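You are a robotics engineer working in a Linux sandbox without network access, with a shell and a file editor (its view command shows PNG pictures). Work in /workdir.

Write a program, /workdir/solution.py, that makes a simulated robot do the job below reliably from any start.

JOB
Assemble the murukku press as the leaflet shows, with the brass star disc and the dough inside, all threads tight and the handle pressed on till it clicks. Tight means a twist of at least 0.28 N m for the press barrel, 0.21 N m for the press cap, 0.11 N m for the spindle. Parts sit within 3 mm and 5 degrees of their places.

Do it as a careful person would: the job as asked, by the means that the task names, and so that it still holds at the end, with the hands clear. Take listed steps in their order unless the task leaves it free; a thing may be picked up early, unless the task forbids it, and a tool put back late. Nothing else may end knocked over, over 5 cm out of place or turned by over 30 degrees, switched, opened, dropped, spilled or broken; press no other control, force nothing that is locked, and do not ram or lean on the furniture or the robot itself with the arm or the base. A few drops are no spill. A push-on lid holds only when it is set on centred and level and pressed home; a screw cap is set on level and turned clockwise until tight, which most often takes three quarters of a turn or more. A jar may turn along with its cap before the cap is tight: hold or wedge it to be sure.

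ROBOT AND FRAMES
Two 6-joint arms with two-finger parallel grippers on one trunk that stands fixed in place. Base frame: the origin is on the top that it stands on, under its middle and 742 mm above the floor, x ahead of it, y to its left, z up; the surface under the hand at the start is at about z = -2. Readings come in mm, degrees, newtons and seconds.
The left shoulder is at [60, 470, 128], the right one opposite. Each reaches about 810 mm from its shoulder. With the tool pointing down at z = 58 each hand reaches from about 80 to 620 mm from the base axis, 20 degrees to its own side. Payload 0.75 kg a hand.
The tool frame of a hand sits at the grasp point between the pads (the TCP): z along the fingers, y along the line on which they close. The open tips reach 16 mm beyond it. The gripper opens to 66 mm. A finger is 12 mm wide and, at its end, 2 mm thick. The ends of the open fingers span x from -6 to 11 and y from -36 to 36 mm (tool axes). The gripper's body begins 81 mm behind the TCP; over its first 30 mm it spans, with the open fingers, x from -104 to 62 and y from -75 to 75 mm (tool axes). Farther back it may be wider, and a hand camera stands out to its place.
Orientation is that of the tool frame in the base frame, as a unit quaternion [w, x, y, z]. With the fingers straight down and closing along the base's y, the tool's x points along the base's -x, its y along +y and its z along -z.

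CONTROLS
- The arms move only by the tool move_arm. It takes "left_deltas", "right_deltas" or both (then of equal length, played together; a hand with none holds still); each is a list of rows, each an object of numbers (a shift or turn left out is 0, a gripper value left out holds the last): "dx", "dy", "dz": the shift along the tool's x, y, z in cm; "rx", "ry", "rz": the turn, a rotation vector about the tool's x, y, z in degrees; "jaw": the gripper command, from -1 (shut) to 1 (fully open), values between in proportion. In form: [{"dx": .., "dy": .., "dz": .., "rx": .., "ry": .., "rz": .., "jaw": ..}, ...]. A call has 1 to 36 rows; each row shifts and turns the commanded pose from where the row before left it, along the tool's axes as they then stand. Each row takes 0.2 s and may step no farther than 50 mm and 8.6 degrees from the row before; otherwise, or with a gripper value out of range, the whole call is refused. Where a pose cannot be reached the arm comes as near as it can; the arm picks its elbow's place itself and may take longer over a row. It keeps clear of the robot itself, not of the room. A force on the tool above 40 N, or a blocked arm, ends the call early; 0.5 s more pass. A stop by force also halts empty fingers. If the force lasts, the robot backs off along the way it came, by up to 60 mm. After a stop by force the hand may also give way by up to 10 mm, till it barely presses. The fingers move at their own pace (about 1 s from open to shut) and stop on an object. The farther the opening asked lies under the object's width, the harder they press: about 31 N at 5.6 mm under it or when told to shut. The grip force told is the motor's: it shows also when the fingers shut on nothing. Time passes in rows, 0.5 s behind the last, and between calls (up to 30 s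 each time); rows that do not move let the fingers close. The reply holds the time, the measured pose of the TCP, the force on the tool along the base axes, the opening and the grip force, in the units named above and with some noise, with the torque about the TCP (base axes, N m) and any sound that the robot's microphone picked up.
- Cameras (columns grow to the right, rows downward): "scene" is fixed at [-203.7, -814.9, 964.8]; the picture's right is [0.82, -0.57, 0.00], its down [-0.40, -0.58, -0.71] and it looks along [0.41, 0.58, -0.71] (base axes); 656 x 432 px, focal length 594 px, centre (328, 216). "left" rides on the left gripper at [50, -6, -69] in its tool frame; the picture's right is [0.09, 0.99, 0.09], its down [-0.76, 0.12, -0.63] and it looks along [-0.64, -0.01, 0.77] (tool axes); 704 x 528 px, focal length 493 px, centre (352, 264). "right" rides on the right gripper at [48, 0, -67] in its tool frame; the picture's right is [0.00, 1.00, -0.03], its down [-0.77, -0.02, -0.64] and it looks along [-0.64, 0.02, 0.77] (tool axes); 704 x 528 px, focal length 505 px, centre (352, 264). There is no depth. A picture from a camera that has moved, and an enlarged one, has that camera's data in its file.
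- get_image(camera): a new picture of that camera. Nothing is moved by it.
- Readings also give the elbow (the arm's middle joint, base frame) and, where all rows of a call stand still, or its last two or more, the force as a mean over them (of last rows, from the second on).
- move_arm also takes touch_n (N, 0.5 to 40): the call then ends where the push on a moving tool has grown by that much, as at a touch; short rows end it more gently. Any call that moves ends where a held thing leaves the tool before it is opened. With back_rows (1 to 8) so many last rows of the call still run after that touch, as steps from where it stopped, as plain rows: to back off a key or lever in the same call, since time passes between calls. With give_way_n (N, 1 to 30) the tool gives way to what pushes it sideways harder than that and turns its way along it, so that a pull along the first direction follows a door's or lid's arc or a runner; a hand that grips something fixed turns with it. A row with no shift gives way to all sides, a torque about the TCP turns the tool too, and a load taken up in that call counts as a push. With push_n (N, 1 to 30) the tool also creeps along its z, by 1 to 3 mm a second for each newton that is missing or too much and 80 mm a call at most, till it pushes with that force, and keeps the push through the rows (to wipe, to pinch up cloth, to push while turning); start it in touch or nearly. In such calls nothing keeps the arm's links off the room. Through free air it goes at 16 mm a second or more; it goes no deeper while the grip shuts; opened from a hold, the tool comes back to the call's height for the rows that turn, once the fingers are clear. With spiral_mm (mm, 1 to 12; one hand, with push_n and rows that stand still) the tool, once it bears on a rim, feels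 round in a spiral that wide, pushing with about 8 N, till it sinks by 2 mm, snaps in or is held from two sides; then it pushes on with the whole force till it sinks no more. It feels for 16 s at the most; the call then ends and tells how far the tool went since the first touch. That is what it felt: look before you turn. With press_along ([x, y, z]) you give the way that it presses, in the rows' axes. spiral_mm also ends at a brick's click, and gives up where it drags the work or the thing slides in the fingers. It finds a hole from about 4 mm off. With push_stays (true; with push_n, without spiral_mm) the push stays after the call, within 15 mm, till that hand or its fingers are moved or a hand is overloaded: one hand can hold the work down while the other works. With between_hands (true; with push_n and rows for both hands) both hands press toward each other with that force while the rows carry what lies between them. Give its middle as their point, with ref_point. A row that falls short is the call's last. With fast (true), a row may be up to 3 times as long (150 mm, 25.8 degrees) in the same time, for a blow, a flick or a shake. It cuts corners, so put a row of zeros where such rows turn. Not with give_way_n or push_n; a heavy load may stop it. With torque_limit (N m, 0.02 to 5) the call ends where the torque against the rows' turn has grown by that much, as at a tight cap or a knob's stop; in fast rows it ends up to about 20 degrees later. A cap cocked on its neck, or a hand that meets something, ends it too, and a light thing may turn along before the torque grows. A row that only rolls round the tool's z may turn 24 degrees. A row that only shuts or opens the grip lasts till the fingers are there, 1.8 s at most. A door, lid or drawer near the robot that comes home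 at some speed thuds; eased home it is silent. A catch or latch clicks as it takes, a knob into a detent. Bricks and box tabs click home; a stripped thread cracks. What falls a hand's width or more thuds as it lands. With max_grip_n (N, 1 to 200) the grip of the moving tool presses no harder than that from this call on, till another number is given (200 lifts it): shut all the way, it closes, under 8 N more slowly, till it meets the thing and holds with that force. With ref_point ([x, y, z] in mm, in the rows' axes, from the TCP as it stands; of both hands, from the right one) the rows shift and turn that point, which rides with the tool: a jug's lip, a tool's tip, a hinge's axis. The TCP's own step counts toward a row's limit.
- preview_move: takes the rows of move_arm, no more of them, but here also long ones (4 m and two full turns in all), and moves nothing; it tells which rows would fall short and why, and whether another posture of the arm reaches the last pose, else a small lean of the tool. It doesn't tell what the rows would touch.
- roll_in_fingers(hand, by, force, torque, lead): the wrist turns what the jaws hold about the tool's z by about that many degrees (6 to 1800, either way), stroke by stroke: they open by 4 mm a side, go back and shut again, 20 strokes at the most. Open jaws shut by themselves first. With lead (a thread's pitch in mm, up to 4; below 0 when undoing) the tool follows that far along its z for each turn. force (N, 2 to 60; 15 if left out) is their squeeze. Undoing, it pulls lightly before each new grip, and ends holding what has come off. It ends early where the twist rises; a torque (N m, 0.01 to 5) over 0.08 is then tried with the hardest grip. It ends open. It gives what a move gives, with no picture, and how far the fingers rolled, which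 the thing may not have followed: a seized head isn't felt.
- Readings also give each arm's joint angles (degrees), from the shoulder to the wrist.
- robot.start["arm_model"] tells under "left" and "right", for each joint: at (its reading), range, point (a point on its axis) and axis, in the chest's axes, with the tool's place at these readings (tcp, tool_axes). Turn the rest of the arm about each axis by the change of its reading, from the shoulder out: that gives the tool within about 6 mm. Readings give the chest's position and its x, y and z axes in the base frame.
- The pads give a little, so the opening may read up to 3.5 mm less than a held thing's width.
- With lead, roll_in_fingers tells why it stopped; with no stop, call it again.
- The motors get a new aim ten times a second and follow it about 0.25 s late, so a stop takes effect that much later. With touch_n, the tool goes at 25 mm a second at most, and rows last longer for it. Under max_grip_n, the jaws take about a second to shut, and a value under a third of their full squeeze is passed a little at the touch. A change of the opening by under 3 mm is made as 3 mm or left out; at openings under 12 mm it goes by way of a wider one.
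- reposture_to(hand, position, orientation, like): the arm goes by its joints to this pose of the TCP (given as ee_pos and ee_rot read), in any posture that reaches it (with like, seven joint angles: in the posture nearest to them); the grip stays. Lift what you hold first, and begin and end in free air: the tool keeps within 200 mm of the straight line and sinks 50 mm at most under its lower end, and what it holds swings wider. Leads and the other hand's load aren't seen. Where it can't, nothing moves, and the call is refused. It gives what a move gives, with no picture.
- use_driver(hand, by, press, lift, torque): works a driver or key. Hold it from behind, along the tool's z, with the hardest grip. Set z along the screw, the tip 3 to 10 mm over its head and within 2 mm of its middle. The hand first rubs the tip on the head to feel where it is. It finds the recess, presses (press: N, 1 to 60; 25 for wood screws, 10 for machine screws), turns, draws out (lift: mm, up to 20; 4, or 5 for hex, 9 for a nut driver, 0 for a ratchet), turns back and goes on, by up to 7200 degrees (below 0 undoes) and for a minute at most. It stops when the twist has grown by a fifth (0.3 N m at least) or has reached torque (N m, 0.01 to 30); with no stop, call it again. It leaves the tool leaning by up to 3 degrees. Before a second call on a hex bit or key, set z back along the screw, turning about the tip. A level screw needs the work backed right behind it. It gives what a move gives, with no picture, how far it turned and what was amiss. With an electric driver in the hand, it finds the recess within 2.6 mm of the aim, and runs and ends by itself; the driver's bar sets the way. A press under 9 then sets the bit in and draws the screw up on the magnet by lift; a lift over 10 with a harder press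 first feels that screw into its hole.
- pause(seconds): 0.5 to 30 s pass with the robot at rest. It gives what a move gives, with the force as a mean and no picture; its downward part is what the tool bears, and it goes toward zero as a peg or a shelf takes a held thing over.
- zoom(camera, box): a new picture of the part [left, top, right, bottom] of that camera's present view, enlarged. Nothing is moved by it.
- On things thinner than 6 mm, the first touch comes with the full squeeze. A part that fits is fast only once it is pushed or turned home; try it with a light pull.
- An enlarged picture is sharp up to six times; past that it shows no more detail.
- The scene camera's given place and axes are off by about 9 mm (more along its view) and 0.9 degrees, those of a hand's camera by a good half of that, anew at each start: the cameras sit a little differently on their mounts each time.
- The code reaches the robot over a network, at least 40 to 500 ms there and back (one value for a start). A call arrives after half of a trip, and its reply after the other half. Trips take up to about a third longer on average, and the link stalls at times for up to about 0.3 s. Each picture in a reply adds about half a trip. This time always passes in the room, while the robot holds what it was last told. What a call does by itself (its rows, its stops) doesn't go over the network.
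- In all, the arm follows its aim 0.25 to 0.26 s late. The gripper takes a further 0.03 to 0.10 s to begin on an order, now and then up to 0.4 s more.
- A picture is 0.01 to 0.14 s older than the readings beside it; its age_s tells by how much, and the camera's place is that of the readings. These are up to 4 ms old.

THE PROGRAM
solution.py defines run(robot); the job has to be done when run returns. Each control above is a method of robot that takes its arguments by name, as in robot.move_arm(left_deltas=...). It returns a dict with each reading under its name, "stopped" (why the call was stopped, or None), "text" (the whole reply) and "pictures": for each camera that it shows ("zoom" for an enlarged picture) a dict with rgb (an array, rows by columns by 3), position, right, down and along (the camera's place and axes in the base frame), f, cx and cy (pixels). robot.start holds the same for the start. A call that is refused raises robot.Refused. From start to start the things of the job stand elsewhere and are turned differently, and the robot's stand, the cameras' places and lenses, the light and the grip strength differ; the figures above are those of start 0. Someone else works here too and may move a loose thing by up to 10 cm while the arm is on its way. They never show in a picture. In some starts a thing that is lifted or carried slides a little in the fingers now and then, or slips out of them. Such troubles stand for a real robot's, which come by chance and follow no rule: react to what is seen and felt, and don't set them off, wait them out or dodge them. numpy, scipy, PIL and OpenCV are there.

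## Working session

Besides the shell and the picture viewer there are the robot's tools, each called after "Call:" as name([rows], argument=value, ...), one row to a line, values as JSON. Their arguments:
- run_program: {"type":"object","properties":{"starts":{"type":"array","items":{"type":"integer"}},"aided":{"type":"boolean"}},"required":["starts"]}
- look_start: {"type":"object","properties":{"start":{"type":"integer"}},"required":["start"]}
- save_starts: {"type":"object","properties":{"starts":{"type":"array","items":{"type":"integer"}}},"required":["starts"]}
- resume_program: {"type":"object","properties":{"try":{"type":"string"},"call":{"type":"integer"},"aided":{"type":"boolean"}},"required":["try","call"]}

Start 0 reads:
time: 0.0
left_ee_pos: [338.1, 106.1, 248.6]
left_ee_rot: [-0.005, 0.001, 1.0, 0.005]
left_contact_force: [-0.5, 0.4, -0.1]
left_ft_torque: [-0.02, -0.08, -0.01]
left_opening: 66.0
left_grip_force: 0.0
left_joint angles: [52.6, 22.1, 0.0, 55.4, 0.1, 103.3, 52.5]
left_elbow: [162.0, 336.9, 383.9]
right_ee_pos: [308.9, -174.0, 250.2]
right_ee_rot: [-0.003, 0.0, 1.0, -0.004]
right_contact_force: [0.2, 0.3, -0.3]
right_ft_torque: [0.01, 0.01, 0.0]
right_opening: 66.0
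right_grip_force: 0.2
right_joint angles: [50.0, 6.0, 0.0, 78.4, 0.0, 96.2, 49.9]
right_elbow: [118.0, -400.9, 420.1]
chest position: [-0.1, 0.1, 128.0]
chest axes: [[1.0, -0.0004, 0.0], [0.0004, 1.0, 0.0], [0.0, 0.0, 1.0]]
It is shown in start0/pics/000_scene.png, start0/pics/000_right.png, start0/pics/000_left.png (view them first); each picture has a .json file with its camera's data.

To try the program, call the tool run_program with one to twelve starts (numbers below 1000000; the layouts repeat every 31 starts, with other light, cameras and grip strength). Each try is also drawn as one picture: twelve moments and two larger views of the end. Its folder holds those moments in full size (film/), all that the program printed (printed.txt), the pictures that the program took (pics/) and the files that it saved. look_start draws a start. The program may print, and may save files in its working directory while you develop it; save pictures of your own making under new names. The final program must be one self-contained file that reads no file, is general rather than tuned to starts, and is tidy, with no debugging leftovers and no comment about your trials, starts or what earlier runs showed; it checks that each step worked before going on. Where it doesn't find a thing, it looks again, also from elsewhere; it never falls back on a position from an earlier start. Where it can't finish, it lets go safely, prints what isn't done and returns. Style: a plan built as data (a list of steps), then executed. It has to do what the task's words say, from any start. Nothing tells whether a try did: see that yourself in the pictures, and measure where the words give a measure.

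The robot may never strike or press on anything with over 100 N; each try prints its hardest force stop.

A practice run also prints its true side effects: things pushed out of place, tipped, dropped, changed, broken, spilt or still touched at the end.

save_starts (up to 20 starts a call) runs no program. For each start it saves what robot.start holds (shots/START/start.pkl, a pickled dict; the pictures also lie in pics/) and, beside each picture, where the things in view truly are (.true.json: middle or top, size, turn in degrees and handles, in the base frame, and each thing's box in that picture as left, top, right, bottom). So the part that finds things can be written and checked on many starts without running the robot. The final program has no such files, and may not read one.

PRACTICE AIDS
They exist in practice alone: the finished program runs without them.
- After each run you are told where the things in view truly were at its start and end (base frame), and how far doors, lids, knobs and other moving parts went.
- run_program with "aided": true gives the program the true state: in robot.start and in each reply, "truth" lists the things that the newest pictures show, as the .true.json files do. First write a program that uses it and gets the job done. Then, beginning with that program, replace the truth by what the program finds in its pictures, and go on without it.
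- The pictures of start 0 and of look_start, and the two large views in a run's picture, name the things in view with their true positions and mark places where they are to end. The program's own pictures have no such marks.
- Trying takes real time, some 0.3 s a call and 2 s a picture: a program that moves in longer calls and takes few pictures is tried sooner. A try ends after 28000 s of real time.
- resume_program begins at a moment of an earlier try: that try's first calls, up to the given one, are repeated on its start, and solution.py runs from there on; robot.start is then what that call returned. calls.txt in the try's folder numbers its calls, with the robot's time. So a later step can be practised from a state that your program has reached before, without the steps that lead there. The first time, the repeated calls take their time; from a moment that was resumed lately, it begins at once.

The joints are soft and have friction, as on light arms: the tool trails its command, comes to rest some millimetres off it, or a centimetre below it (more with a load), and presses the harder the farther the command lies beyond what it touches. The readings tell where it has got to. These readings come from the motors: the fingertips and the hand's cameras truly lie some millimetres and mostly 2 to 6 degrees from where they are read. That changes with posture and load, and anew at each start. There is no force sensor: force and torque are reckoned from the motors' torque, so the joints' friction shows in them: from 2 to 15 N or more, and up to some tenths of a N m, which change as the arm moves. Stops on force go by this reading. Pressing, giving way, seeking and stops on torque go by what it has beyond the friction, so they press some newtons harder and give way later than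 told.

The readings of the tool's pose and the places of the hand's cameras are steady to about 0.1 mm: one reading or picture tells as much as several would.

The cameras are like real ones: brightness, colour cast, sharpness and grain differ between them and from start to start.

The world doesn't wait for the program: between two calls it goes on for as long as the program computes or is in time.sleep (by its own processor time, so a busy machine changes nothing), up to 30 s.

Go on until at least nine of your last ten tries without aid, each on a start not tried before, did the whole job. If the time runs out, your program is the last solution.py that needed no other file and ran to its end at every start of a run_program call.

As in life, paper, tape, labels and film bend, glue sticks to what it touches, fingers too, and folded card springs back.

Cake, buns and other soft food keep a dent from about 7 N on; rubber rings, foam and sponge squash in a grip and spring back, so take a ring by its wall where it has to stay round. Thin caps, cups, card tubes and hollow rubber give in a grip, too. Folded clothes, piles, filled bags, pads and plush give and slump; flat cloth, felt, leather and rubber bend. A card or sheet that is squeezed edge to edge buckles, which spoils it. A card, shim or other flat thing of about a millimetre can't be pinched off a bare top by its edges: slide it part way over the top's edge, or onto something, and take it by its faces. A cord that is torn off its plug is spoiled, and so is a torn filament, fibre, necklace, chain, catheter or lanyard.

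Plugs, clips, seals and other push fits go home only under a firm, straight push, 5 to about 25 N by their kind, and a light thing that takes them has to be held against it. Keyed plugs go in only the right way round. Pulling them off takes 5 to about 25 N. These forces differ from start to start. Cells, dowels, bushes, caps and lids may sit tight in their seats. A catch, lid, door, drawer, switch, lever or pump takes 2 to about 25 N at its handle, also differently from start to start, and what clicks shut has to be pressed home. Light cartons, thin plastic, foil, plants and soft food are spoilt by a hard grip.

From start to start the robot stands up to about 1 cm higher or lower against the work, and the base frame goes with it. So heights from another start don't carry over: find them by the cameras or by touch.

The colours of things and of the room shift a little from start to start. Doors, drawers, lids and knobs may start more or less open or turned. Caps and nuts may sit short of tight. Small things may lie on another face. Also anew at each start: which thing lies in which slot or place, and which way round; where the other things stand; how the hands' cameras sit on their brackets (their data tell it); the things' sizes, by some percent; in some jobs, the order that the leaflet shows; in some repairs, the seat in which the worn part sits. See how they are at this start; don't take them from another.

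```bash
cd /workdir; ls -laR . | head -50; cat start0/pics/*.json; nproc; free -g; python3 -V
```

```text
.:
total 16
drwxr-xr-x  4 agent agent 4096 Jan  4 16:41 .
drwxr-xr-x 22 root  root  4096 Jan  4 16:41 ..
drwxr-xr-x  2 agent agent 4096 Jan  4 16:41 pics
drwxr-xr-x  3 agent agent 4096 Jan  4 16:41 start0

./pics:
total 8
drwxr-xr-x 2 agent agent 4096 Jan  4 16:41 .
drwxr-xr-x 4 agent agent 4096 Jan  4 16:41 ..

./start0:
total 12
drwxr-xr-x 3 agent agent 4096 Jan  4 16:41 .
drwxr-xr-x 4 agent agent 4096 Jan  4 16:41 ..
drwxr-xr-x 2 agent agent 4096 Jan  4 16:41 pics

./start0/pics:
total 1440
drwxr-xr-x 2 agent agent   4096 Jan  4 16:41 .
drwxr-xr-x 3 agent agent   4096 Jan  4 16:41 ..
-rw-r--r-- 1 agent agent    196 Jan  1  1970 000_left.json
-rw-r--r-- 1 agent agent 526029 Jan  1  1970 000_left.png
-rw-r--r-- 1 agent agent    194 Jan  1  1970 000_right.json
-rw-r--r-- 1 agent agent 560415 Jan  1  1970 000_right.png
-rw-r--r-- 1 agent agent    195 Jan  1  1970 000_scene.json
-rw-r--r-- 1 agent agent 363235 Jan  1  1970 000_scene.png
{"position": [288.3, 99.2, 318.2], "right": [-0.0896, 0.9933, -0.0734], "down": [0.7702, 0.1157, 0.6272], "along": [0.6315, -0.0003, -0.7754], "f": 492.9, "cx": 352.0, "cy": 264.0, "age_s": 0.044}{"position": [261.2, -172.6, 318.0], "right": [0.0014, 0.9998, 0.022], "down": [0.7742, -0.015, 0.6326], "along": [0.6328, 0.0161, -0.7741], "f": 505.0, "cx": 352.0, "cy": 264.0, "age_s": 0.025}{"position": [-203.7, -814.9, 964.8], "right": [0.8194, -0.5733, 0.0], "down": [-0.4049, -0.5788, -0.7079], "along": [0.4058, 0.58, -0.7064], "f": 593.5, "cx": 328.0, "cy": 216.0, "age_s": 0.051}2
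               total        used        free      shared  buff/cache   available
Mem:               3           0           3           0           0           3
Swap:              0           0           0
Python 3.13.15
```

View /workdir/start0/pics/000_scene.png

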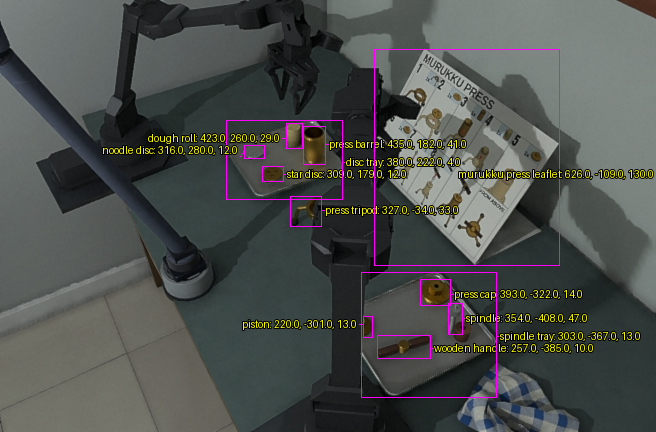

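View /workdir/start0/pics/000_right.png

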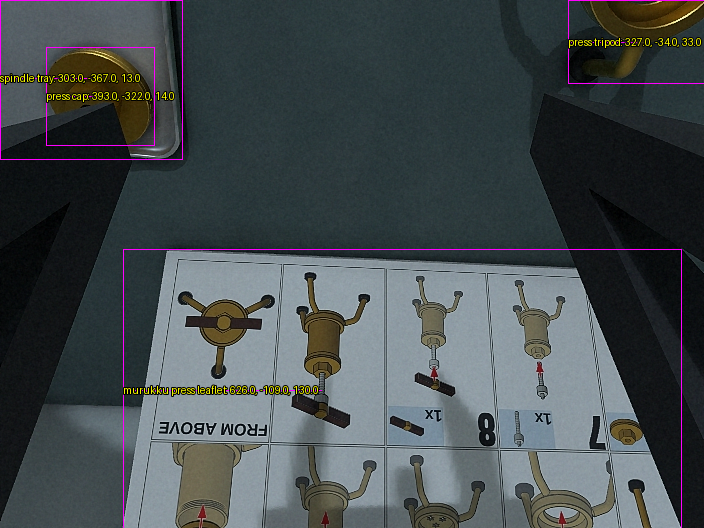

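View /workdir/start0/pics/000_left.png

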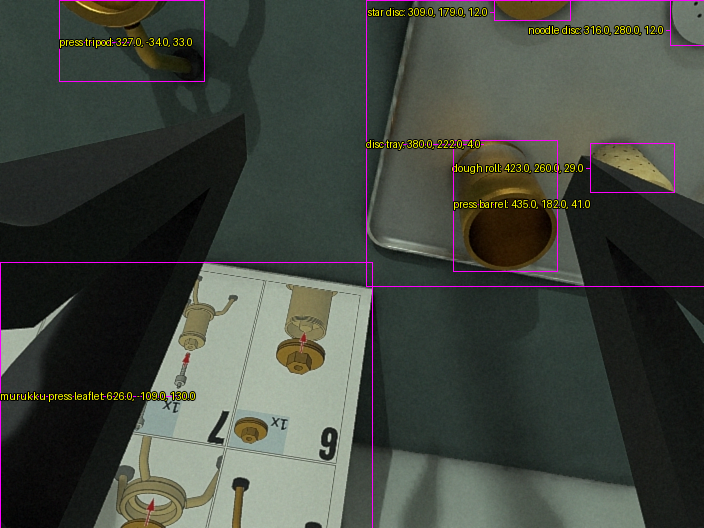

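Call:
save_starts(starts=[0,1,2,3,4,5,6,7,8,9,10,11,12,13,14,15,16,17,18,19])

```text
shots/0: start.pkl, pics/000_scene.true.json, pics/000_right.true.json, pics/000_left.true.json
shots/1: start.pkl, pics/000_scene.true.json, pics/000_right.true.json, pics/000_left.true.json
shots/2: start.pkl, pics/000_scene.true.json, pics/000_right.true.json, pics/000_left.true.json
shots/3: start.pkl, pics/000_scene.true.json, pics/000_right.true.json, pics/000_left.true.json
shots/4: start.pkl, pics/000_scene.true.json, pics/000_right.true.json, pics/000_left.true.json
shots/5: start.pkl, pics/000_scene.true.json, pics/000_right.true.json, pics/000_left.true.json
shots/6: start.pkl, pics/000_scene.true.json, pics/000_right.true.json, pics/000_left.true.json
shots/7: start.pkl, pics/000_scene.true.json, pics/000_right.true.json, pics/000_left.true.json
shots/8: start.pkl, pics/000_scene.true.json, pics/000_right.true.json, pics/000_left.true.json
shots/9: start.pkl, pics/000_scene.true.json, pics/000_right.true.json, pics/000_left.true.json
shots/10: start.pkl, pics/000_scene.true.json, pics/000_right.true.json, pics/000_left.true.json
shots/11: start.pkl, pics/000_scene.true.json, pics/000_right.true.json, pics/000_left.true.json
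shots/12: start.pkl, pics/000_scene.true.json, pics/000_right.true.json, pics/000_left.true.json
shots/13: start.pkl, pics/000_scene.true.json, pics/000_right.true.json, pics/000_left.true.json
shots/14: start.pkl, pics/000_scene.true.json, pics/000_right.true.json, pics/000_left.true.json
shots/15: start.pkl, pics/000_scene.true.json, pics/000_right.true.json, pics/000_left.true.json
shots/16: start.pkl, pics/000_scene.true.json, pics/000_right.true.json, pics/000_left.true.json
shots/17: start.pkl, pics/000_scene.true.json, pics/000_right.true.json, pics/000_left.true.json
shots/18: start.pkl, pics/000_scene.true.json, pics/000_right.true.json, pics/000_left.true.json
shots/19: start.pkl, pics/000_scene.true.json, pics/000_right.true.json, pics/000_left.true.json
```

```bash
cd /workdir; ls shots/0 shots/0/pics; cat shots/0/pics/000_scene.true.json; python3 -c "
import pickle,pprint
d=pickle.load(open('shots/0/start.pkl','rb'))
for k,v in d.items():
    if k=='pictures':
        for c,p in v.items(): print(c,{a:(b if a!='rgb' else b.shape) for a,b in p.items()})
    else: print(k,':',v)
"; pip list 2>/dev/null
```

```text
shots/0:
pics
start.pkl

shots/0/pics:
000_left.json
000_left.png
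000_left.true.json
000_right.json
000_right.png
000_right.true.json
000_scene.json
000_scene.png
000_scene.true.json
{"time_s": 0.0, "things": [{"name": "press tripod", "centre": [327.0, -34.0, 33.0], "size": [136.0, 120.0, 71.0], "yaw": -82.0, "tilt": 0, "foot_top_z": [-2.0, 69.0], "box": [290, 196, 321, 226]}, {"name": "star disc", "centre": [309.0, 179.0, 12.0], "size": [51.0, 51.0, 3.0], "yaw": -117.0, "tilt": 0, "foot_top_z": [11.0, 13.0], "box": [262, 166, 283, 181]}, {"name": "dough roll", "centre": [423.0, 260.0, 29.0], "size": [40.0, 40.0, 54.0], "yaw": 95.0, "tilt": 0, "foot_top_z": [2.0, 56.0], "box": [286, 123, 302, 148]}, {"name": "piston", "centre": [220.0, -301.0, 13.0], "size": [45.0, 45.0, 22.0], "yaw": 76.0, "tilt": 0, "foot_top_z": [1.0, 24.0], "box": [363, 316, 372, 337]}, {"name": "press barrel", "centre": [435.0, 182.0, 41.0], "size": [52.0, 52.0, 79.0], "yaw": 63.0, "tilt": 0, "foot_top_z": [2.0, 80.0], "box": [303, 126, 325, 164]}, {"name": "press cap", "centre": [393.0, -322.0, 14.0], "size": [59.0, 59.0, 25.0], "yaw": 6.0, "tilt": 0, "foot_top_z": [1.0, 26.0], "box": [420, 279, 450, 305]}, {"name": "spindle", "centre": [354.0, -408.0, 47.0], "size": [22.0, 22.0, 91.0], "yaw": 29.0, "tilt": 0, "foot_top_z": [1.0, 92.0], "box": [448, 303, 462, 334]}, {"name": "wooden handle", "centre": [257.0, -385.0, 10.0], "size": [103.0, 20.0, 17.0], "yaw": 164.0, "tilt": 0, "foot_top_z": [1.0, 18.0], "box": [377, 335, 430, 358]}, {"name": "disc tray", "centre": [380.0, 222.0, 4.0], "size": [222.0, 261.0, 13.0], "yaw": -97.0, "tilt": 0, "foot_top_z": [-2.0, 11.0], "box": [226, 120, 342, 199]}, {"name": "noodle disc", "centre": [316.0, 280.0, 12.0], "size": [51.0, 51.0, 3.0], "yaw": -97.0, "tilt": 0, "foot_top_z": [11.0, 13.0], "box": [244, 145, 264, 158]}, {"name":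 "spindle tray", "centre": [303.0, -367.0, 13.0], "size": [203.0, 240.0, 31.0], "yaw": -97.0, "tilt": 0, "foot_top_z": [-2.0, 29.0], "box": [361, 272, 496, 397]}, {"name": "murukku press leaflet", "centre": [626.0, -109.0, 130.0], "size": [420.0, 193.0, 265.0], "yaw": -94.0, "tilt": 0, "foot_top_z": [-2.0, 263.0], "box": [374, 49, 559, 265]}]}stopped : None
text : time: 0.0
left_ee_pos: [338.1, 106.1, 248.6]
left_ee_rot: [-0.005, 0.001, 1.0, 0.005]
left_contact_force: [-0.5, 0.4, -0.1]
left_ft_torque: [-0.02, -0.08, -0.01]
left_opening: 66.0
left_grip_force: 0.0
left_joint angles: [52.6, 22.1, 0.0, 55.4, 0.1, 103.3, 52.5]
left_elbow: [162.0, 336.9, 383.9]
right_ee_pos: [308.9, -174.0, 250.2]
right_ee_rot: [-0.003, 0.0, 1.0, -0.004]
right_contact_force: [0.2, 0.3, -0.3]
right_ft_torque: [0.01, 0.01, 0.0]
right_opening: 66.0
right_grip_force: 0.2
right_joint angles: [50.0, 6.0, 0.0, 78.4, 0.0, 96.2, 49.9]
right_elbow: [118.0, -400.9, 420.1]
chest position: [-0.1, 0.1, 128.0]
chest axes: [[1.0, -0.0004, 0.0], [0.0004, 1.0, 0.0], [0.0, 0.0, 1.0]]
time : 0.0
left_ee_pos : [338.1, 106.1, 248.6]
left_ee_rot : [-0.005, 0.001, 1.0, 0.005]
left_contact_force : [-0.5, 0.4, -0.1]
left_ft_torque : [-0.02, -0.08, -0.01]
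left_opening : 66.0
left_grip_force : 0.0
left_joint angles : [52.6, 22.1, 0.0, 55.4, 0.1, 103.3, 52.5]
left_elbow : [162.0, 336.9, 383.9]
right_ee_pos : [308.9, -174.0, 250.2]
right_ee_rot : [-0.003, 0.0, 1.0, -0.004]
right_contact_force : [0.2, 0.3, -0.3]
right_ft_torque : [0.01, 0.01, 0.0]
right_opening : 66.0
right_grip_force : 0.2
right_joint angles : [50.0, 6.0, 0.0, 78.4, 0.0, 96.2, 49.9]
right_elbow : [118.0, -400.9, 420.1]
chest position : [-0.1, 0.1, 128.0]
chest axes : [[1.0, -0.0004, 0.0], [0.0004, 1.0, 0.0], [0.0, 0.0, 1.0]]
scene {'position': array([-203.7, -814.9,  964.8]), 'right': array([ 0.8194, -0.5733,  0.    ]), 'down': array([-0.4049, -0.5788, -0.7079]), 'along': array([ 0.4058,  0.58  , -0.7064]), 'f': 593.5, 'cx': 328.0, 'cy': 216.0, 'age_s': 0.051, 'rgb': (432, 656, 3)}
right {'position': array([ 261.2, -172.6,  318. ]), 'right': array([0.0014, 0.9998, 0.022 ]), 'down': array([ 0.7742, -0.015 ,  0.6326]), 'along': array([ 0.6328,  0.0161, -0.7741]), 'f': 505.0, 'cx': 352.0, 'cy': 264.0, 'age_s': 0.025, 'rgb': (528, 704, 3)}
left {'position': array([288.3,  99.2, 318.2]), 'right': array([-0.0896,  0.9933, -0.0734]), 'down': array([0.7702, 0.1157, 0.6272]), 'along': array([ 6.315e-01, -3.000e-04, -7.754e-01]), 'f': 492.9, 'cx': 352.0, 'cy': 264.0, 'age_s': 0.044, 'rgb': (528, 704, 3)}
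arm_model : {'left': {'at': [52.58, 22.08, 0.0, 55.45, 0.1, 103.32, 52.47], 'range': [[-175.0, 175.0], [-104.0, 70.0], [0.0, 0.0], [2.0, 178.0], [-175.0, 175.0], [-105.0, 126.0], [-175.0, 175.0]], 'point': [[60.0, 470.0, -48.0], [60.0, 470.0, 0.0], [60.0, 470.0, 0.0], [162.1, 336.6, 255.6], [280.7, 181.5, 298.8], [340.1, 103.9, 320.4], [339.0, 105.1, 215.7]], 'axis': [[0.0, 0.0, -1.0], [0.7942, 0.6076, 0.0], [0.0, 0.0, 0.0], [0.7942, 0.6076, 0.0], [-0.5933, 0.7755, -0.2159], [0.7945, 0.6073, -0.0017], [0.0104, -0.0109, 0.9999]], 'slides': [False, False, False, False, False, False, False], 'tcp': [338.0, 106.1, 120.7], 'tool_axes': [[-1.0, 0.0015, 0.0097], [0.0016, 0.9999, 0.0108], [-0.0096, 0.0109, -0.9999]]}, 'right': {'at': [50.0, 5.97, 0.0, 78.36, -0.03, 96.25, 49.92], 'range': [[-175.0, 175.0], [-104.0, 70.0], [0.0, 0.0], [2.0, 178.0], [-175.0, 175.0], [-105.0, 126.0], [-175.0, 175.0]], 'point': [[60.0, -470.0, -48.0], [60.0, -470.0, 0.0], [60.0, -470.0, 0.0], [118.1, -400.7, 292.2], [246.1, -248.2, 312.0], [310.0, -172.0, 321.8], [309.4, -172.9, 217.1]], 'axis': [[0.0, 0.0, 1.0], [-0.7661, 0.6427, 0.0], [0.0, 0.0, 0.0], [-0.7661, 0.6427, 0.0], [0.6396, 0.7623, 0.0987], [-0.766, 0.6428, -0.0006], [-0.0061, -0.0082, -0.9999]], 'slides': [False, False, False, False, False, False, False], 'tcp': [308.9, -173.6, 122.1], 'tool_axes': [[-1.0, -0.0005, 0.0053], [-0.0006, 1.0, -0.0082], [-0.0053, -0.0082, -1.0]]}}
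```

Call:
save_starts(starts=[20,21,22,23,24,25,26,27,28,29,30,31,32,33,34,35,36,37,38,39])

```text
shots/20: start.pkl, pics/000_scene.true.json, pics/000_right.true.json, pics/000_left.true.json
shots/21: start.pkl, pics/000_scene.true.json, pics/000_right.true.json, pics/000_left.true.json
shots/22: start.pkl, pics/000_scene.true.json, pics/000_right.true.json, pics/000_left.true.json
shots/23: start.pkl, pics/000_scene.true.json, pics/000_right.true.json, pics/000_left.true.json
shots/24: start.pkl, pics/000_scene.true.json, pics/000_right.true.json, pics/000_left.true.json
shots/25: start.pkl, pics/000_scene.true.json, pics/000_right.true.json, pics/000_left.true.json
shots/26: start.pkl, pics/000_scene.true.json, pics/000_right.true.json, pics/000_left.true.json
shots/27: start.pkl, pics/000_scene.true.json, pics/000_right.true.json, pics/000_left.true.json
shots/28: start.pkl, pics/000_scene.true.json, pics/000_right.true.json, pics/000_left.true.json
shots/29: start.pkl, pics/000_scene.true.json, pics/000_right.true.json, pics/000_left.true.json
shots/30: start.pkl, pics/000_scene.true.json, pics/000_right.true.json, pics/000_left.true.json
shots/31: start.pkl, pics/000_scene.true.json, pics/000_right.true.json, pics/000_left.true.json
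shots/32: start.pkl, pics/000_scene.true.json, pics/000_right.true.json, pics/000_left.true.json
shots/33: start.pkl, pics/000_scene.true.json, pics/000_right.true.json, pics/000_left.true.json
shots/34: start.pkl, pics/000_scene.true.json, pics/000_right.true.json, pics/000_left.true.json
shots/35: start.pkl, pics/000_scene.true.json, pics/000_right.true.json, pics/000_left.true.json
shots/36: start.pkl, pics/000_scene.true.json, pics/000_right.true.json, pics/000_left.true.json
shots/37: start.pkl, pics/000_scene.true.json, pics/000_right.true.json, pics/000_left.true.json
shots/38: start.pkl, pics/000_scene.true.json, pics/000_right.true.json, pics/000_left.true.json
shots/39: start.pkl, pics/000_scene.true.json, pics/000_right.true.json, pics/000_left.true.json
```

```bash
cd /workdir; mkdir -p tools tmp; cat > tools/montage.py <<'E'
import sys
from PIL import Image, ImageDraw
def montage(files, out, cols, scale=1.0, labels=None, rot=False):
    ims=[Image.open(f).convert('RGB') if isinstance(f,str) else Image.fromarray(f) for f in files]
    if rot: ims=[i.rotate(180) for i in ims]
    ims=[i.resize((int(i.width*scale),int(i.height*scale)),Image.LANCZOS) for i in ims]
    w=max(i.width for i in ims);h=max(i.height for i in ims)
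    rows=(len(ims)+cols-1)//cols
    M=Image.new('RGB',(w*cols,h*rows))
    d=ImageDraw.Draw(M)
    for k,i in enumerate(ims):
        M.paste(i,((k%cols)*w,(k//cols)*h))
        l=labels[k] if labels else (files[k][-34:] if isinstance(files[k],str) else str(k))
        d.text(((k%cols)*w+3,(k//cols)*h+3),l,fill=(255,255,0))
    M.save(out)
if __name__=='__main__':
    montage(sys.argv[4:],sys.argv[1],int(sys.argv[2]),float(sys.argv[3]))
E
python3 tools/montage.py tmp/m.png 3 1 shots/{1,2,3,4,5,6,7,8,9}/pics/000_scene.png
python3 - <<'E'
import json,pickle
import numpy as np
names={}
for s in range(40):
    T={}
    for c in ['scene','left','right']:
        for t in json.load(open(f'shots/{s}/pics/000_{c}.true.json'))['things']: T[t['name']]=t
    for n,t in T.items(): names.setdefault(n,[]).append((s,t))
for n,l in names.items():
    print(n,len(l))
    for s,t in l[:40 if n in('press tripod',) else 14]: print('   ',s,t['centre'],t['size'],t['yaw'],t['tilt'],t['foot_top_z'])
E
```

```text
press tripod 40
    0 [327.0, -34.0, 33.0] [136.0, 120.0, 71.0] -82.0 0 [-2.0, 69.0]
    1 [355.0, -84.0, 38.0] [156.0, 138.0, 82.0] -176.0 0 [-3.0, 78.0]
    2 [351.0, -43.0, 29.0] [145.0, 128.0, 76.0] -161.0 0 [-9.0, 67.0]
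    3 [298.0, 23.0, 36.0] [140.0, 124.0, 74.0] 18.0 0 [-1.0, 73.0]
    4 [414.0, 16.0, 39.0] [157.0, 139.0, 82.0] 159.0 0 [-3.0, 80.0]
    5 [287.0, -35.0, 35.0] [153.0, 136.0, 80.0] 105.0 0 [-5.0, 75.0]
    6 [190.0, -39.0, 30.0] [151.0, 134.0, 79.0] 92.0 0 [-10.0, 70.0]
    7 [364.0, -21.0, 34.0] [151.0, 134.0, 79.0] 149.0 0 [-5.0, 74.0]
    8 [334.0, 96.0, 30.0] [142.0, 126.0, 75.0] 104.0 0 [-8.0, 67.0]
    9 [281.0, -25.0, 29.0] [141.0, 125.0, 74.0] -16.0 0 [-8.0, 66.0]
    10 [306.0, 5.0, 35.0] [140.0, 124.0, 73.0] 115.0 0 [-1.0, 72.0]
    11 [350.0, -57.0, 35.0] [158.0, 140.0, 83.0] 19.0 0 [-7.0, 77.0]
    12 [406.0, 44.0, 36.0] [158.0, 140.0, 83.0] -127.0 0 [-5.0, 78.0]
    13 [275.0, -9.0, 33.0] [146.0, 129.0, 77.0] 40.0 0 [-5.0, 71.0]
    14 [292.0, 0.0, 39.0] [151.0, 134.0, 79.0] 85.0 0 [-1.0, 78.0]
    15 [353.0, -91.0, 28.0] [139.0, 123.0, 73.0] 41.0 0 [-8.0, 64.0]
    16 [312.0, 29.0, 35.0] [153.0, 135.0, 80.0] -8.0 0 [-5.0, 76.0]
    17 [216.0, -23.0, 33.0] [154.0, 136.0, 81.0] 43.0 0 [-7.0, 74.0]
    18 [286.0, -121.0, 32.0] [141.0, 125.0, 74.0] -176.0 0 [-5.0, 69.0]
    19 [358.0, -22.0, 27.0] [138.0, 123.0, 73.0] 108.0 0 [-9.0, 64.0]
    20 [369.0, -39.0, 40.0] [158.0, 140.0, 83.0] -173.0 0 [-2.0, 81.0]
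    21 [193.0, -42.0, 33.0] [158.0, 140.0, 83.0] -177.0 0 [-9.0, 74.0]
    22 [382.0, -92.0, 40.0] [155.0, 138.0, 82.0] -153.0 0 [-1.0, 81.0]
    23 [329.0, -37.0, 35.0] [149.0, 132.0, 78.0] -134.0 0 [-5.0, 74.0]
    24 [361.0, -44.0, 29.0] [148.0, 131.0, 78.0] -178.0 0 [-9.0, 68.0]
    25 [327.0, -80.0, 31.0] [144.0, 128.0, 76.0] -118.0 0 [-7.0, 68.0]
    26 [281.0, -96.0, 33.0] [136.0, 120.0, 71.0] 74.0 0 [-2.0, 69.0]
    27 [355.0, -61.0, 36.0] [154.0, 136.0, 81.0] 1.0 0 [-4.0, 77.0]
    28 [352.0, -25.0, 40.0] [158.0, 140.0, 83.0] -10.0 0 [-1.0, 81.0]
    29 [309.0, -99.0, 38.0] [156.0, 138.0, 82.0] 154.0 0 [-3.0, 79.0]
    30 [305.0, -48.0, 40.0] [155.0, 138.0, 82.0] 28.0 0 [-1.0, 81.0]
    31 [327.0, -34.0, 33.0] [136.0, 120.0, 71.0] -82.0 0 [-2.0, 69.0]
    32 [355.0, -84.0, 38.0] [156.0, 138.0, 82.0] -176.0 0 [-3.0, 78.0]
    33 [351.0, -43.0, 29.0] [145.0, 128.0, 76.0] -161.0 0 [-9.0, 67.0]
    34 [298.0, 23.0, 36.0] [140.0, 124.0, 74.0] 18.0 0 [-1.0, 73.0]
    35 [414.0, 16.0, 39.0] [157.0, 139.0, 82.0] 159.0 0 [-3.0, 80.0]
    36 [287.0, -35.0, 35.0] [153.0, 136.0, 80.0] 105.0 0 [-5.0, 75.0]
    37 [190.0, -39.0, 30.0] [151.0, 134.0, 79.0] 92.0 0 [-10.0, 70.0]
    38 [364.0, -21.0, 34.0] [151.0, 134.0, 79.0] 149.0 0 [-5.0, 74.0]
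    39 [334.0, 96.0, 30.0] [142.0, 126.0, 75.0] 104.0 0 [-8.0, 67.0]
star disc 40
    0 [309.0, 179.0, 12.0] [51.0, 51.0, 3.0] -117.0 0 [11.0, 13.0]
    1 [206.0, 141.0, 11.0] [59.0, 59.0, 3.0] -94.0 0 [9.0, 13.0]
    2 [242.0, 211.0, 5.0] [54.0, 54.0, 3.0] 101.0 0 [4.0, 7.0]
    3 [253.0, 236.0, 12.0] [53.0, 53.0, 3.0] 86.0 0 [11.0, 14.0]
    4 [295.0, 317.0, 10.0] [59.0, 59.0, 3.0] -117.0 0 [9.0, 12.0]
    5 [210.0, 192.0, 9.0] [57.0, 57.0, 3.0] 79.0 0 [7.0, 11.0]
    6 [108.0, 168.0, 5.0] [57.0, 57.0, 3.0] -129.0 0 [3.0, 6.0]
    7 [314.0, 204.0, 9.0] [57.0, 57.0, 3.0] -108.0 0 [7.0, 10.0]
    8 [353.0, 327.0, 5.0] [53.0, 53.0, 3.0] 85.0 0 [4.0, 7.0]
    9 [197.0, 200.0, 5.0] [53.0, 53.0, 3.0] -103.0 0 [4.0, 6.0]
    10 [252.0, 248.0, 12.0] [52.0, 52.0, 3.0] -79.0 0 [11.0, 14.0]
    11 [300.0, 204.0, 6.0] [59.0, 59.0, 3.0] -98.0 0 [5.0, 8.0]
    12 [313.0, 280.0, 9.0] [59.0, 59.0, 3.0] 77.0 0 [8.0, 11.0]
    13 [166.0, 196.0, 9.0] [55.0, 55.0, 3.0] -47.0 0 [7.0, 10.0]
dough roll 40
    0 [423.0, 260.0, 29.0] [40.0, 40.0, 54.0] 95.0 0 [2.0, 56.0]
    1 [324.0, 274.0, 32.0] [46.0, 46.0, 62.0] 118.0 0 [1.0, 63.0]
    2 [367.0, 288.0, 24.0] [42.0, 42.0, 57.0] 29.0 0 [-5.0, 53.0]
    3 [394.0, 338.0, 31.0] [41.0, 41.0, 55.0] -29.0 0 [3.0, 58.0]
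    4 [438.0, 355.0, 32.0] [46.0, 46.0, 62.0] -128.0 0 [1.0, 63.0]
    5 [310.0, 312.0, 29.0] [45.0, 45.0, 61.0] -138.0 0 [-1.0, 60.0]
    6 [254.0, 248.0, 25.0] [44.0, 44.0, 60.0] -33.0 0 [-5.0, 54.0]
    7 [444.0, 280.0, 29.0] [44.0, 44.0, 60.0] 92.0 0 [-1.0, 59.0]
    8 [471.0, 410.0, 24.0] [42.0, 42.0, 56.0] -126.0 0 [-4.0, 52.0]
    9 [305.0, 332.0, 24.0] [41.0, 41.0, 56.0] -70.0 0 [-4.0, 51.0]
    10 [382.0, 349.0, 31.0] [41.0, 41.0, 55.0] 20.0 0 [3.0, 58.0]
    11 [421.0, 277.0, 28.0] [46.0, 46.0, 63.0] -72.0 0 [-3.0, 60.0]
    12 [421.0, 394.0, 30.0] [46.0, 46.0, 62.0] 55.0 0 [-1.0, 62.0]
    13 [239.0, 350.0, 28.0] [43.0, 43.0, 58.0] -180.0 0 [-1.0, 56.0]
piston 39
    0 [220.0, -301.0, 13.0] [45.0, 45.0, 22.0] 76.0 0 [1.0, 24.0]
    1 [262.0, -307.0, 14.0] [52.0, 52.0, 26.0] 114.0 0 [1.0, 26.0]
    2 [285.0, -291.0, 7.0] [48.0, 48.0, 24.0] 103.0 0 [-5.0, 19.0]
    3 [261.0, -207.0, 14.0] [46.0, 46.0, 23.0] 161.0 0 [3.0, 26.0]
    4 [220.0, -182.0, 15.0] [52.0, 52.0, 26.0] -51.0 0 [2.0, 27.0]
    6 [259.0, -277.0, 7.0] [50.0, 50.0, 25.0] -14.0 0 [-5.0, 19.0]
    7 [151.0, -238.0, 11.0] [50.0, 50.0, 25.0] -106.0 0 [-1.0, 23.0]
    8 [213.0, -194.0, 8.0] [47.0, 47.0, 23.0] -56.0 0 [-4.0, 20.0]
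    9 [250.0, -293.0, 7.0] [46.0, 46.0, 23.0] -179.0 0 [-4.0, 19.0]
    10 [217.0, -220.0, 14.0] [46.0, 46.0, 23.0] -57.0 0 [3.0, 25.0]
    11 [271.0, -246.0, 11.0] [52.0, 52.0, 26.0] 24.0 0 [-2.0, 24.0]
    12 [232.0, -154.0, 12.0] [52.0, 52.0, 26.0] -141.0 0 [-1.0, 25.0]
    13 [270.0, -245.0, 11.0] [48.0, 48.0, 24.0] 151.0 0 [-1.0, 22.0]
    14 [229.0, -277.0, 16.0] [50.0, 50.0, 25.0] -59.0 0 [3.0, 28.0]
press barrel 40
    0 [435.0, 182.0, 41.0] [52.0, 52.0, 79.0] 63.0 0 [2.0, 80.0]
    1 [358.0, 149.0, 46.0] [60.0, 60.0, 90.0] -129.0 0 [1.0, 91.0]
    2 [366.0, 183.0, 37.0] [55.0, 55.0, 84.0] -47.0 0 [-5.0, 79.0]
    3 [388.0, 225.0, 44.0] [54.0, 54.0, 81.0] -60.0 0 [3.0, 84.0]
    4 [425.0, 256.0, 47.0] [60.0, 60.0, 91.0] -96.0 0 [1.0, 92.0]
    5 [341.0, 196.0, 43.0] [58.0, 58.0, 89.0] -174.0 0 [-1.0, 88.0]
    6 [246.0, 129.0, 38.0] [58.0, 58.0, 87.0] 174.0 0 [-5.0, 82.0]
    7 [440.0, 154.0, 43.0] [58.0, 58.0, 88.0] -60.0 0 [-1.0, 86.0]
    8 [471.0, 342.0, 37.0] [54.0, 54.0, 82.0] 137.0 0 [-4.0, 79.0]
    9 [340.0, 217.0, 36.0] [54.0, 54.0, 82.0] -135.0 0 [-4.0, 77.0]
    10 [389.0, 207.0, 43.0] [53.0, 53.0, 81.0] -29.0 0 [3.0, 84.0]
    11 [431.0, 201.0, 43.0] [60.0, 60.0, 92.0] -139.0 0 [-3.0, 89.0]
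    12 [451.0, 279.0, 45.0] [60.0, 60.0, 92.0] -77.0 0 [-1.0, 91.0]
    13 [292.0, 246.0, 41.0] [56.0, 56.0, 85.0] 127.0 0 [-1.0, 83.0]
press cap 40
    0 [393.0, -322.0, 14.0] [59.0, 59.0, 25.0] 6.0 0 [1.0, 26.0]
    1 [396.0, -261.0, 15.0] [68.0, 68.0, 29.0] -37.0 0 [1.0, 30.0]
    2 [419.0, -227.0, 9.0] [63.0, 63.0, 27.0] 124.0 0 [-5.0, 22.0]
    3 [396.0, -216.0, 16.0] [61.0, 61.0, 26.0] -165.0 0 [3.0, 29.0]
    4 [406.0, -185.0, 16.0] [68.0, 68.0, 29.0] -42.0 0 [2.0, 31.0]
    5 [379.0, -209.0, 13.0] [67.0, 67.0, 28.0] -63.0 0 [-1.0, 27.0]
    6 [409.0, -247.0, 8.0] [66.0, 66.0, 28.0] 70.0 0 [-5.0, 22.0]
    7 [318.0, -232.0, 13.0] [66.0, 66.0, 28.0] 121.0 0 [-1.0, 27.0]
    8 [374.0, -242.0, 9.0] [62.0, 62.0, 26.0] 13.0 0 [-4.0, 22.0]
    9 [407.0, -269.0, 9.0] [61.0, 61.0, 26.0] -142.0 0 [-4.0, 21.0]
    10 [386.0, -245.0, 15.0] [61.0, 61.0, 26.0] 38.0 0 [3.0, 28.0]
    11 [404.0, -296.0, 12.0] [69.0, 69.0, 29.0] -122.0 0 [-2.0, 27.0]
    12 [389.0, -187.0, 14.0] [69.0, 69.0, 29.0] 20.0 0 [-1.0, 28.0]
    13 [384.0, -234.0, 12.0] [64.0, 64.0, 27.0] 89.0 0 [-1.0, 25.0]
spindle 40
    0 [354.0, -408.0, 47.0] [22.0, 22.0, 91.0] 29.0 0 [1.0, 92.0]
    1 [422.0, -353.0, 53.0] [26.0, 26.0, 104.0] -115.0 0 [1.0, 105.0]
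    2 [458.0, -344.0, 44.0] [24.0, 24.0, 97.0] -40.0 0 [-5.0, 92.0]
    3 [376.0, -309.0, 50.0] [23.0, 23.0, 94.0] -6.0 0 [3.0, 96.0]
    4 [368.0, -309.0, 54.0] [26.0, 26.0, 105.0] -69.0 0 [2.0, 106.0]
    5 [386.0, -292.0, 50.0] [25.0, 25.0, 102.0] 133.0 0 [-1.0, 101.0]
    6 [418.0, -325.0, 45.0] [25.0, 25.0, 101.0] 145.0 0 [-5.0, 95.0]
    7 [347.0, -316.0, 49.0] [25.0, 25.0, 101.0] -111.0 0 [-1.0, 100.0]
    8 [350.0, -328.0, 44.0] [23.0, 23.0, 95.0] -20.0 0 [-4.0, 91.0]
    9 [453.0, -348.0, 43.0] [23.0, 23.0, 94.0] -84.0 0 [-4.0, 90.0]
    10 [374.0, -330.0, 49.0] [23.0, 23.0, 93.0] -63.0 0 [3.0, 96.0]
    11 [402.0, -374.0, 51.0] [26.0, 26.0, 106.0] 129.0 0 [-2.0, 104.0]
    12 [317.0, -328.0, 52.0] [26.0, 26.0, 106.0] 53.0 0 [-1.0, 105.0]
    13 [425.0, -329.0, 47.0] [24.0, 24.0, 98.0] 2.0 0 [-1.0, 96.0]
wooden handle 39
    0 [257.0, -385.0, 10.0] [103.0, 20.0, 17.0] 164.0 0 [1.0, 18.0]
    1 [325.0, -392.0, 10.0] [119.0, 23.0, 19.0] -136.0 0 [1.0, 20.0]
    2 [320.0, -383.0, 4.0] [110.0, 22.0, 18.0] -164.0 0 [-5.0, 13.0]
    3 [265.0, -310.0, 11.0] [107.0, 21.0, 17.0] -174.0 0 [3.0, 20.0]
    4 [255.0, -295.0, 11.0] [120.0, 24.0, 19.0] 153.0 0 [2.0, 21.0]
    5 [263.0, -344.0, 8.0] [117.0, 23.0, 19.0] -149.0 0 [-1.0, 18.0]
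    6 [320.0, -343.0, 4.0] [115.0, 23.0, 19.0] -179.0 0 [-5.0, 13.0]
    7 [220.0, -323.0, 8.0] [115.0, 23.0, 19.0] -20.0 0 [-1.0, 17.0]
    8 [233.0, -275.0, 5.0] [109.0, 21.0, 17.0] -166.0 0 [-4.0, 14.0]
    9 [303.0, -391.0, 4.0] [108.0, 21.0, 17.0] 176.0 0 [-4.0, 13.0]
    10 [260.0, -333.0, 11.0] [107.0, 21.0, 17.0] 180.0 0 [3.0, 20.0]
    11 [274.0, -373.0, 7.0] [121.0, 24.0, 19.0] -24.0 0 [-2.0, 17.0]
    12 [225.0, -264.0, 9.0] [121.0, 24.0, 19.0] 170.0 0 [-1.0, 19.0]
    13 [311.0, -331.0, 8.0] [111.0, 22.0, 18.0] -143.0 0 [-1.0, 17.0]
disc tray 40
    0 [380.0, 222.0, 4.0] [222.0, 261.0, 13.0] -97.0 0 [-2.0, 11.0]
    1 [262.0, 205.0, 3.0] [236.0, 264.0, 13.0] -77.0 0 [-3.0, 9.0]
    2 [315.0, 259.0, -2.0] [220.0, 278.0, 12.0] -93.0 0 [-9.0, 4.0]
    3 [323.0, 282.0, 5.0] [235.0, 249.0, 12.0] -98.0 0 [-1.0, 11.0]
    4 [379.0, 348.0, 3.0] [225.0, 259.0, 11.0] -107.0 0 [-3.0, 9.0]
    5 [275.0, 244.0, 1.0] [236.0, 255.0, 13.0] -88.0 0 [-5.0, 7.0]
    6 [181.0, 202.0, -3.0] [238.0, 243.0, 13.0] -102.0 0 [-10.0, 3.0]
    7 [386.0, 236.0, 1.0] [221.0, 249.0, 12.0] -103.0 0 [-5.0, 7.0]
    8 [418.0, 372.0, -2.0] [210.0, 246.0, 11.0] -89.0 0 [-8.0, 4.0]
    9 [262.0, 255.0, -2.0] [223.0, 270.0, 12.0] -83.0 0 [-8.0, 4.0]
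    10 [331.0, 290.0, 5.0] [233.0, 269.0, 12.0] -98.0 0 [-1.0, 11.0]
    11 [376.0, 244.0, -1.0] [219.0, 249.0, 11.0] -101.0 0 [-7.0, 5.0]
    12 [376.0, 329.0, 1.0] [221.0, 254.0, 13.0] -87.0 0 [-5.0, 8.0]
    13 [213.0, 270.0, 1.0] [234.0, 262.0, 12.0] -72.0 0 [-5.0, 7.0]
noodle disc 40
    0 [316.0, 280.0, 12.0] [51.0, 51.0, 3.0] -97.0 0 [11.0, 13.0]
    1 [181.0, 241.0, 11.0] [59.0, 59.0, 3.0] -77.0 0 [9.0, 13.0]
    2 [243.0, 313.0, 5.0] [54.0, 54.0, 3.0] -93.0 0 [4.0, 7.0]
    3 [264.0, 344.0, 12.0] [53.0, 53.0, 3.0] -98.0 0 [11.0, 14.0]
    4 [328.0, 418.0, 10.0] [59.0, 59.0, 3.0] -107.0 0 [9.0, 12.0]
    5 [205.0, 296.0, 9.0] [57.0, 57.0, 3.0] -88.0 0 [7.0, 11.0]
    6 [128.0, 268.0, 5.0] [57.0, 57.0, 3.0] -102.0 0 [3.0, 6.0]
    7 [332.0, 300.0, 9.0] [57.0, 57.0, 3.0] -103.0 0 [7.0, 10.0]
    8 [351.0, 418.0, 5.0] [53.0, 53.0, 3.0] -89.0 0 [4.0, 7.0]
    9 [183.0, 297.0, 5.0] [53.0, 53.0, 3.0] -83.0 0 [4.0, 6.0]
    10 [266.0, 353.0, 12.0] [52.0, 52.0, 3.0] -98.0 0 [11.0, 14.0]
    11 [319.0, 305.0, 6.0] [59.0, 59.0, 3.0] -101.0 0 [5.0, 8.0]
    12 [305.0, 376.0, 9.0] [59.0, 59.0, 3.0] -87.0 0 [8.0, 11.0]
    13 [130.0, 299.0, 9.0] [55.0, 55.0, 3.0] -72.0 0 [7.0, 10.0]
spindle tray 40
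    0 [303.0, -367.0, 13.0] [203.0, 240.0, 31.0] -97.0 0 [-2.0, 29.0]
    1 [332.0, -344.0, 15.0] [234.0, 277.0, 36.0] -72.0 0 [-3.0, 33.0]
    2 [373.0, -309.0, 8.0] [217.0, 256.0, 34.0] -76.0 0 [-9.0, 25.0]
    3 [337.0, -253.0, 15.0] [210.0, 249.0, 33.0] -94.0 0 [-1.0, 31.0]
    4 [321.0, -241.0, 16.0] [235.0, 278.0, 36.0] -96.0 0 [-3.0, 34.0]
    5 [309.0, -276.0, 12.0] [230.0, 271.0, 36.0] -76.0 0 [-5.0, 30.0]
    6 [353.0, -296.0, 8.0] [226.0, 268.0, 35.0] -77.0 0 [-10.0, 25.0]
    7 [261.0, -275.0, 12.0] [227.0, 268.0, 35.0] -79.0 0 [-5.0, 30.0]
    8 [292.0, -259.0, 9.0] [213.0, 252.0, 33.0] -104.0 0 [-8.0, 25.0]
    9 [350.0, -318.0, 8.0] [211.0, 250.0, 33.0] -75.0 0 [-8.0, 24.0]
    10 [298.0, -281.0, 15.0] [209.0, 247.0, 32.0] -99.0 0 [-1.0, 31.0]
    11 [323.0, -319.0, 12.0] [238.0, 281.0, 37.0] -102.0 0 [-7.0, 30.0]
    12 [284.0, -228.0, 13.0] [237.0, 280.0, 37.0] -114.0 0 [-5.0, 32.0]
    13 [345.0, -284.0, 12.0] [219.0, 259.0, 34.0] -83.0 0 [-5.0, 28.0]
murukku press leaflet 39
    0 [626.0, -109.0, 130.0] [420.0, 193.0, 265.0] -94.0 0 [-2.0, 263.0]
    1 [573.0, -53.0, 129.0] [420.0, 193.0, 265.0] -79.0 0 [-3.0, 262.0]
    2 [604.0, 23.0, 124.0] [420.0, 193.0, 265.0] -84.0 0 [-9.0, 257.0]
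    3 [627.0, 47.0, 132.0] [420.0, 193.0, 265.0] -87.0 0 [-1.0, 264.0]
    4 [633.0, 139.0, 130.0] [420.0, 193.0, 265.0] -94.0 0 [-3.0, 263.0]
    5 [552.0, 43.0, 127.0] [420.0, 193.0, 265.0] -89.0 0 [-5.0, 260.0]
    6 [537.0, 44.0, 123.0] [420.0, 193.0, 265.0] -76.0 0 [-10.0, 256.0]
    7 [596.0, -116.0, 127.0] [420.0, 193.0, 265.0] -98.0 0 [-5.0, 260.0]
    8 [615.0, 18.0, 125.0] [420.0, 193.0, 265.0] -97.0 0 [-8.0, 258.0]
    9 [574.0, 34.0, 124.0] [420.0, 193.0, 265.0] -82.0 0 [-8.0, 257.0]
    10 [573.0, 61.0, 131.0] [420.0, 193.0, 265.0] -94.0 0 [-1.0, 264.0]
    11 [620.0, 16.0, 126.0] [420.0, 193.0, 265.0] -98.0 0 [-7.0, 259.0]
    12 [618.0, 8.0, 128.0] [420.0, 193.0, 265.0] -96.0 0 [-5.0, 260.0]
    13 [518.0, 121.0, 127.0] [420.0, 193.0, 265.0] -80.0 0 [-5.0, 260.0]
napkin 1Traceback (most recent call last):
  File "<stdin>", line 11, in <module>
KeyError: 'size'
```

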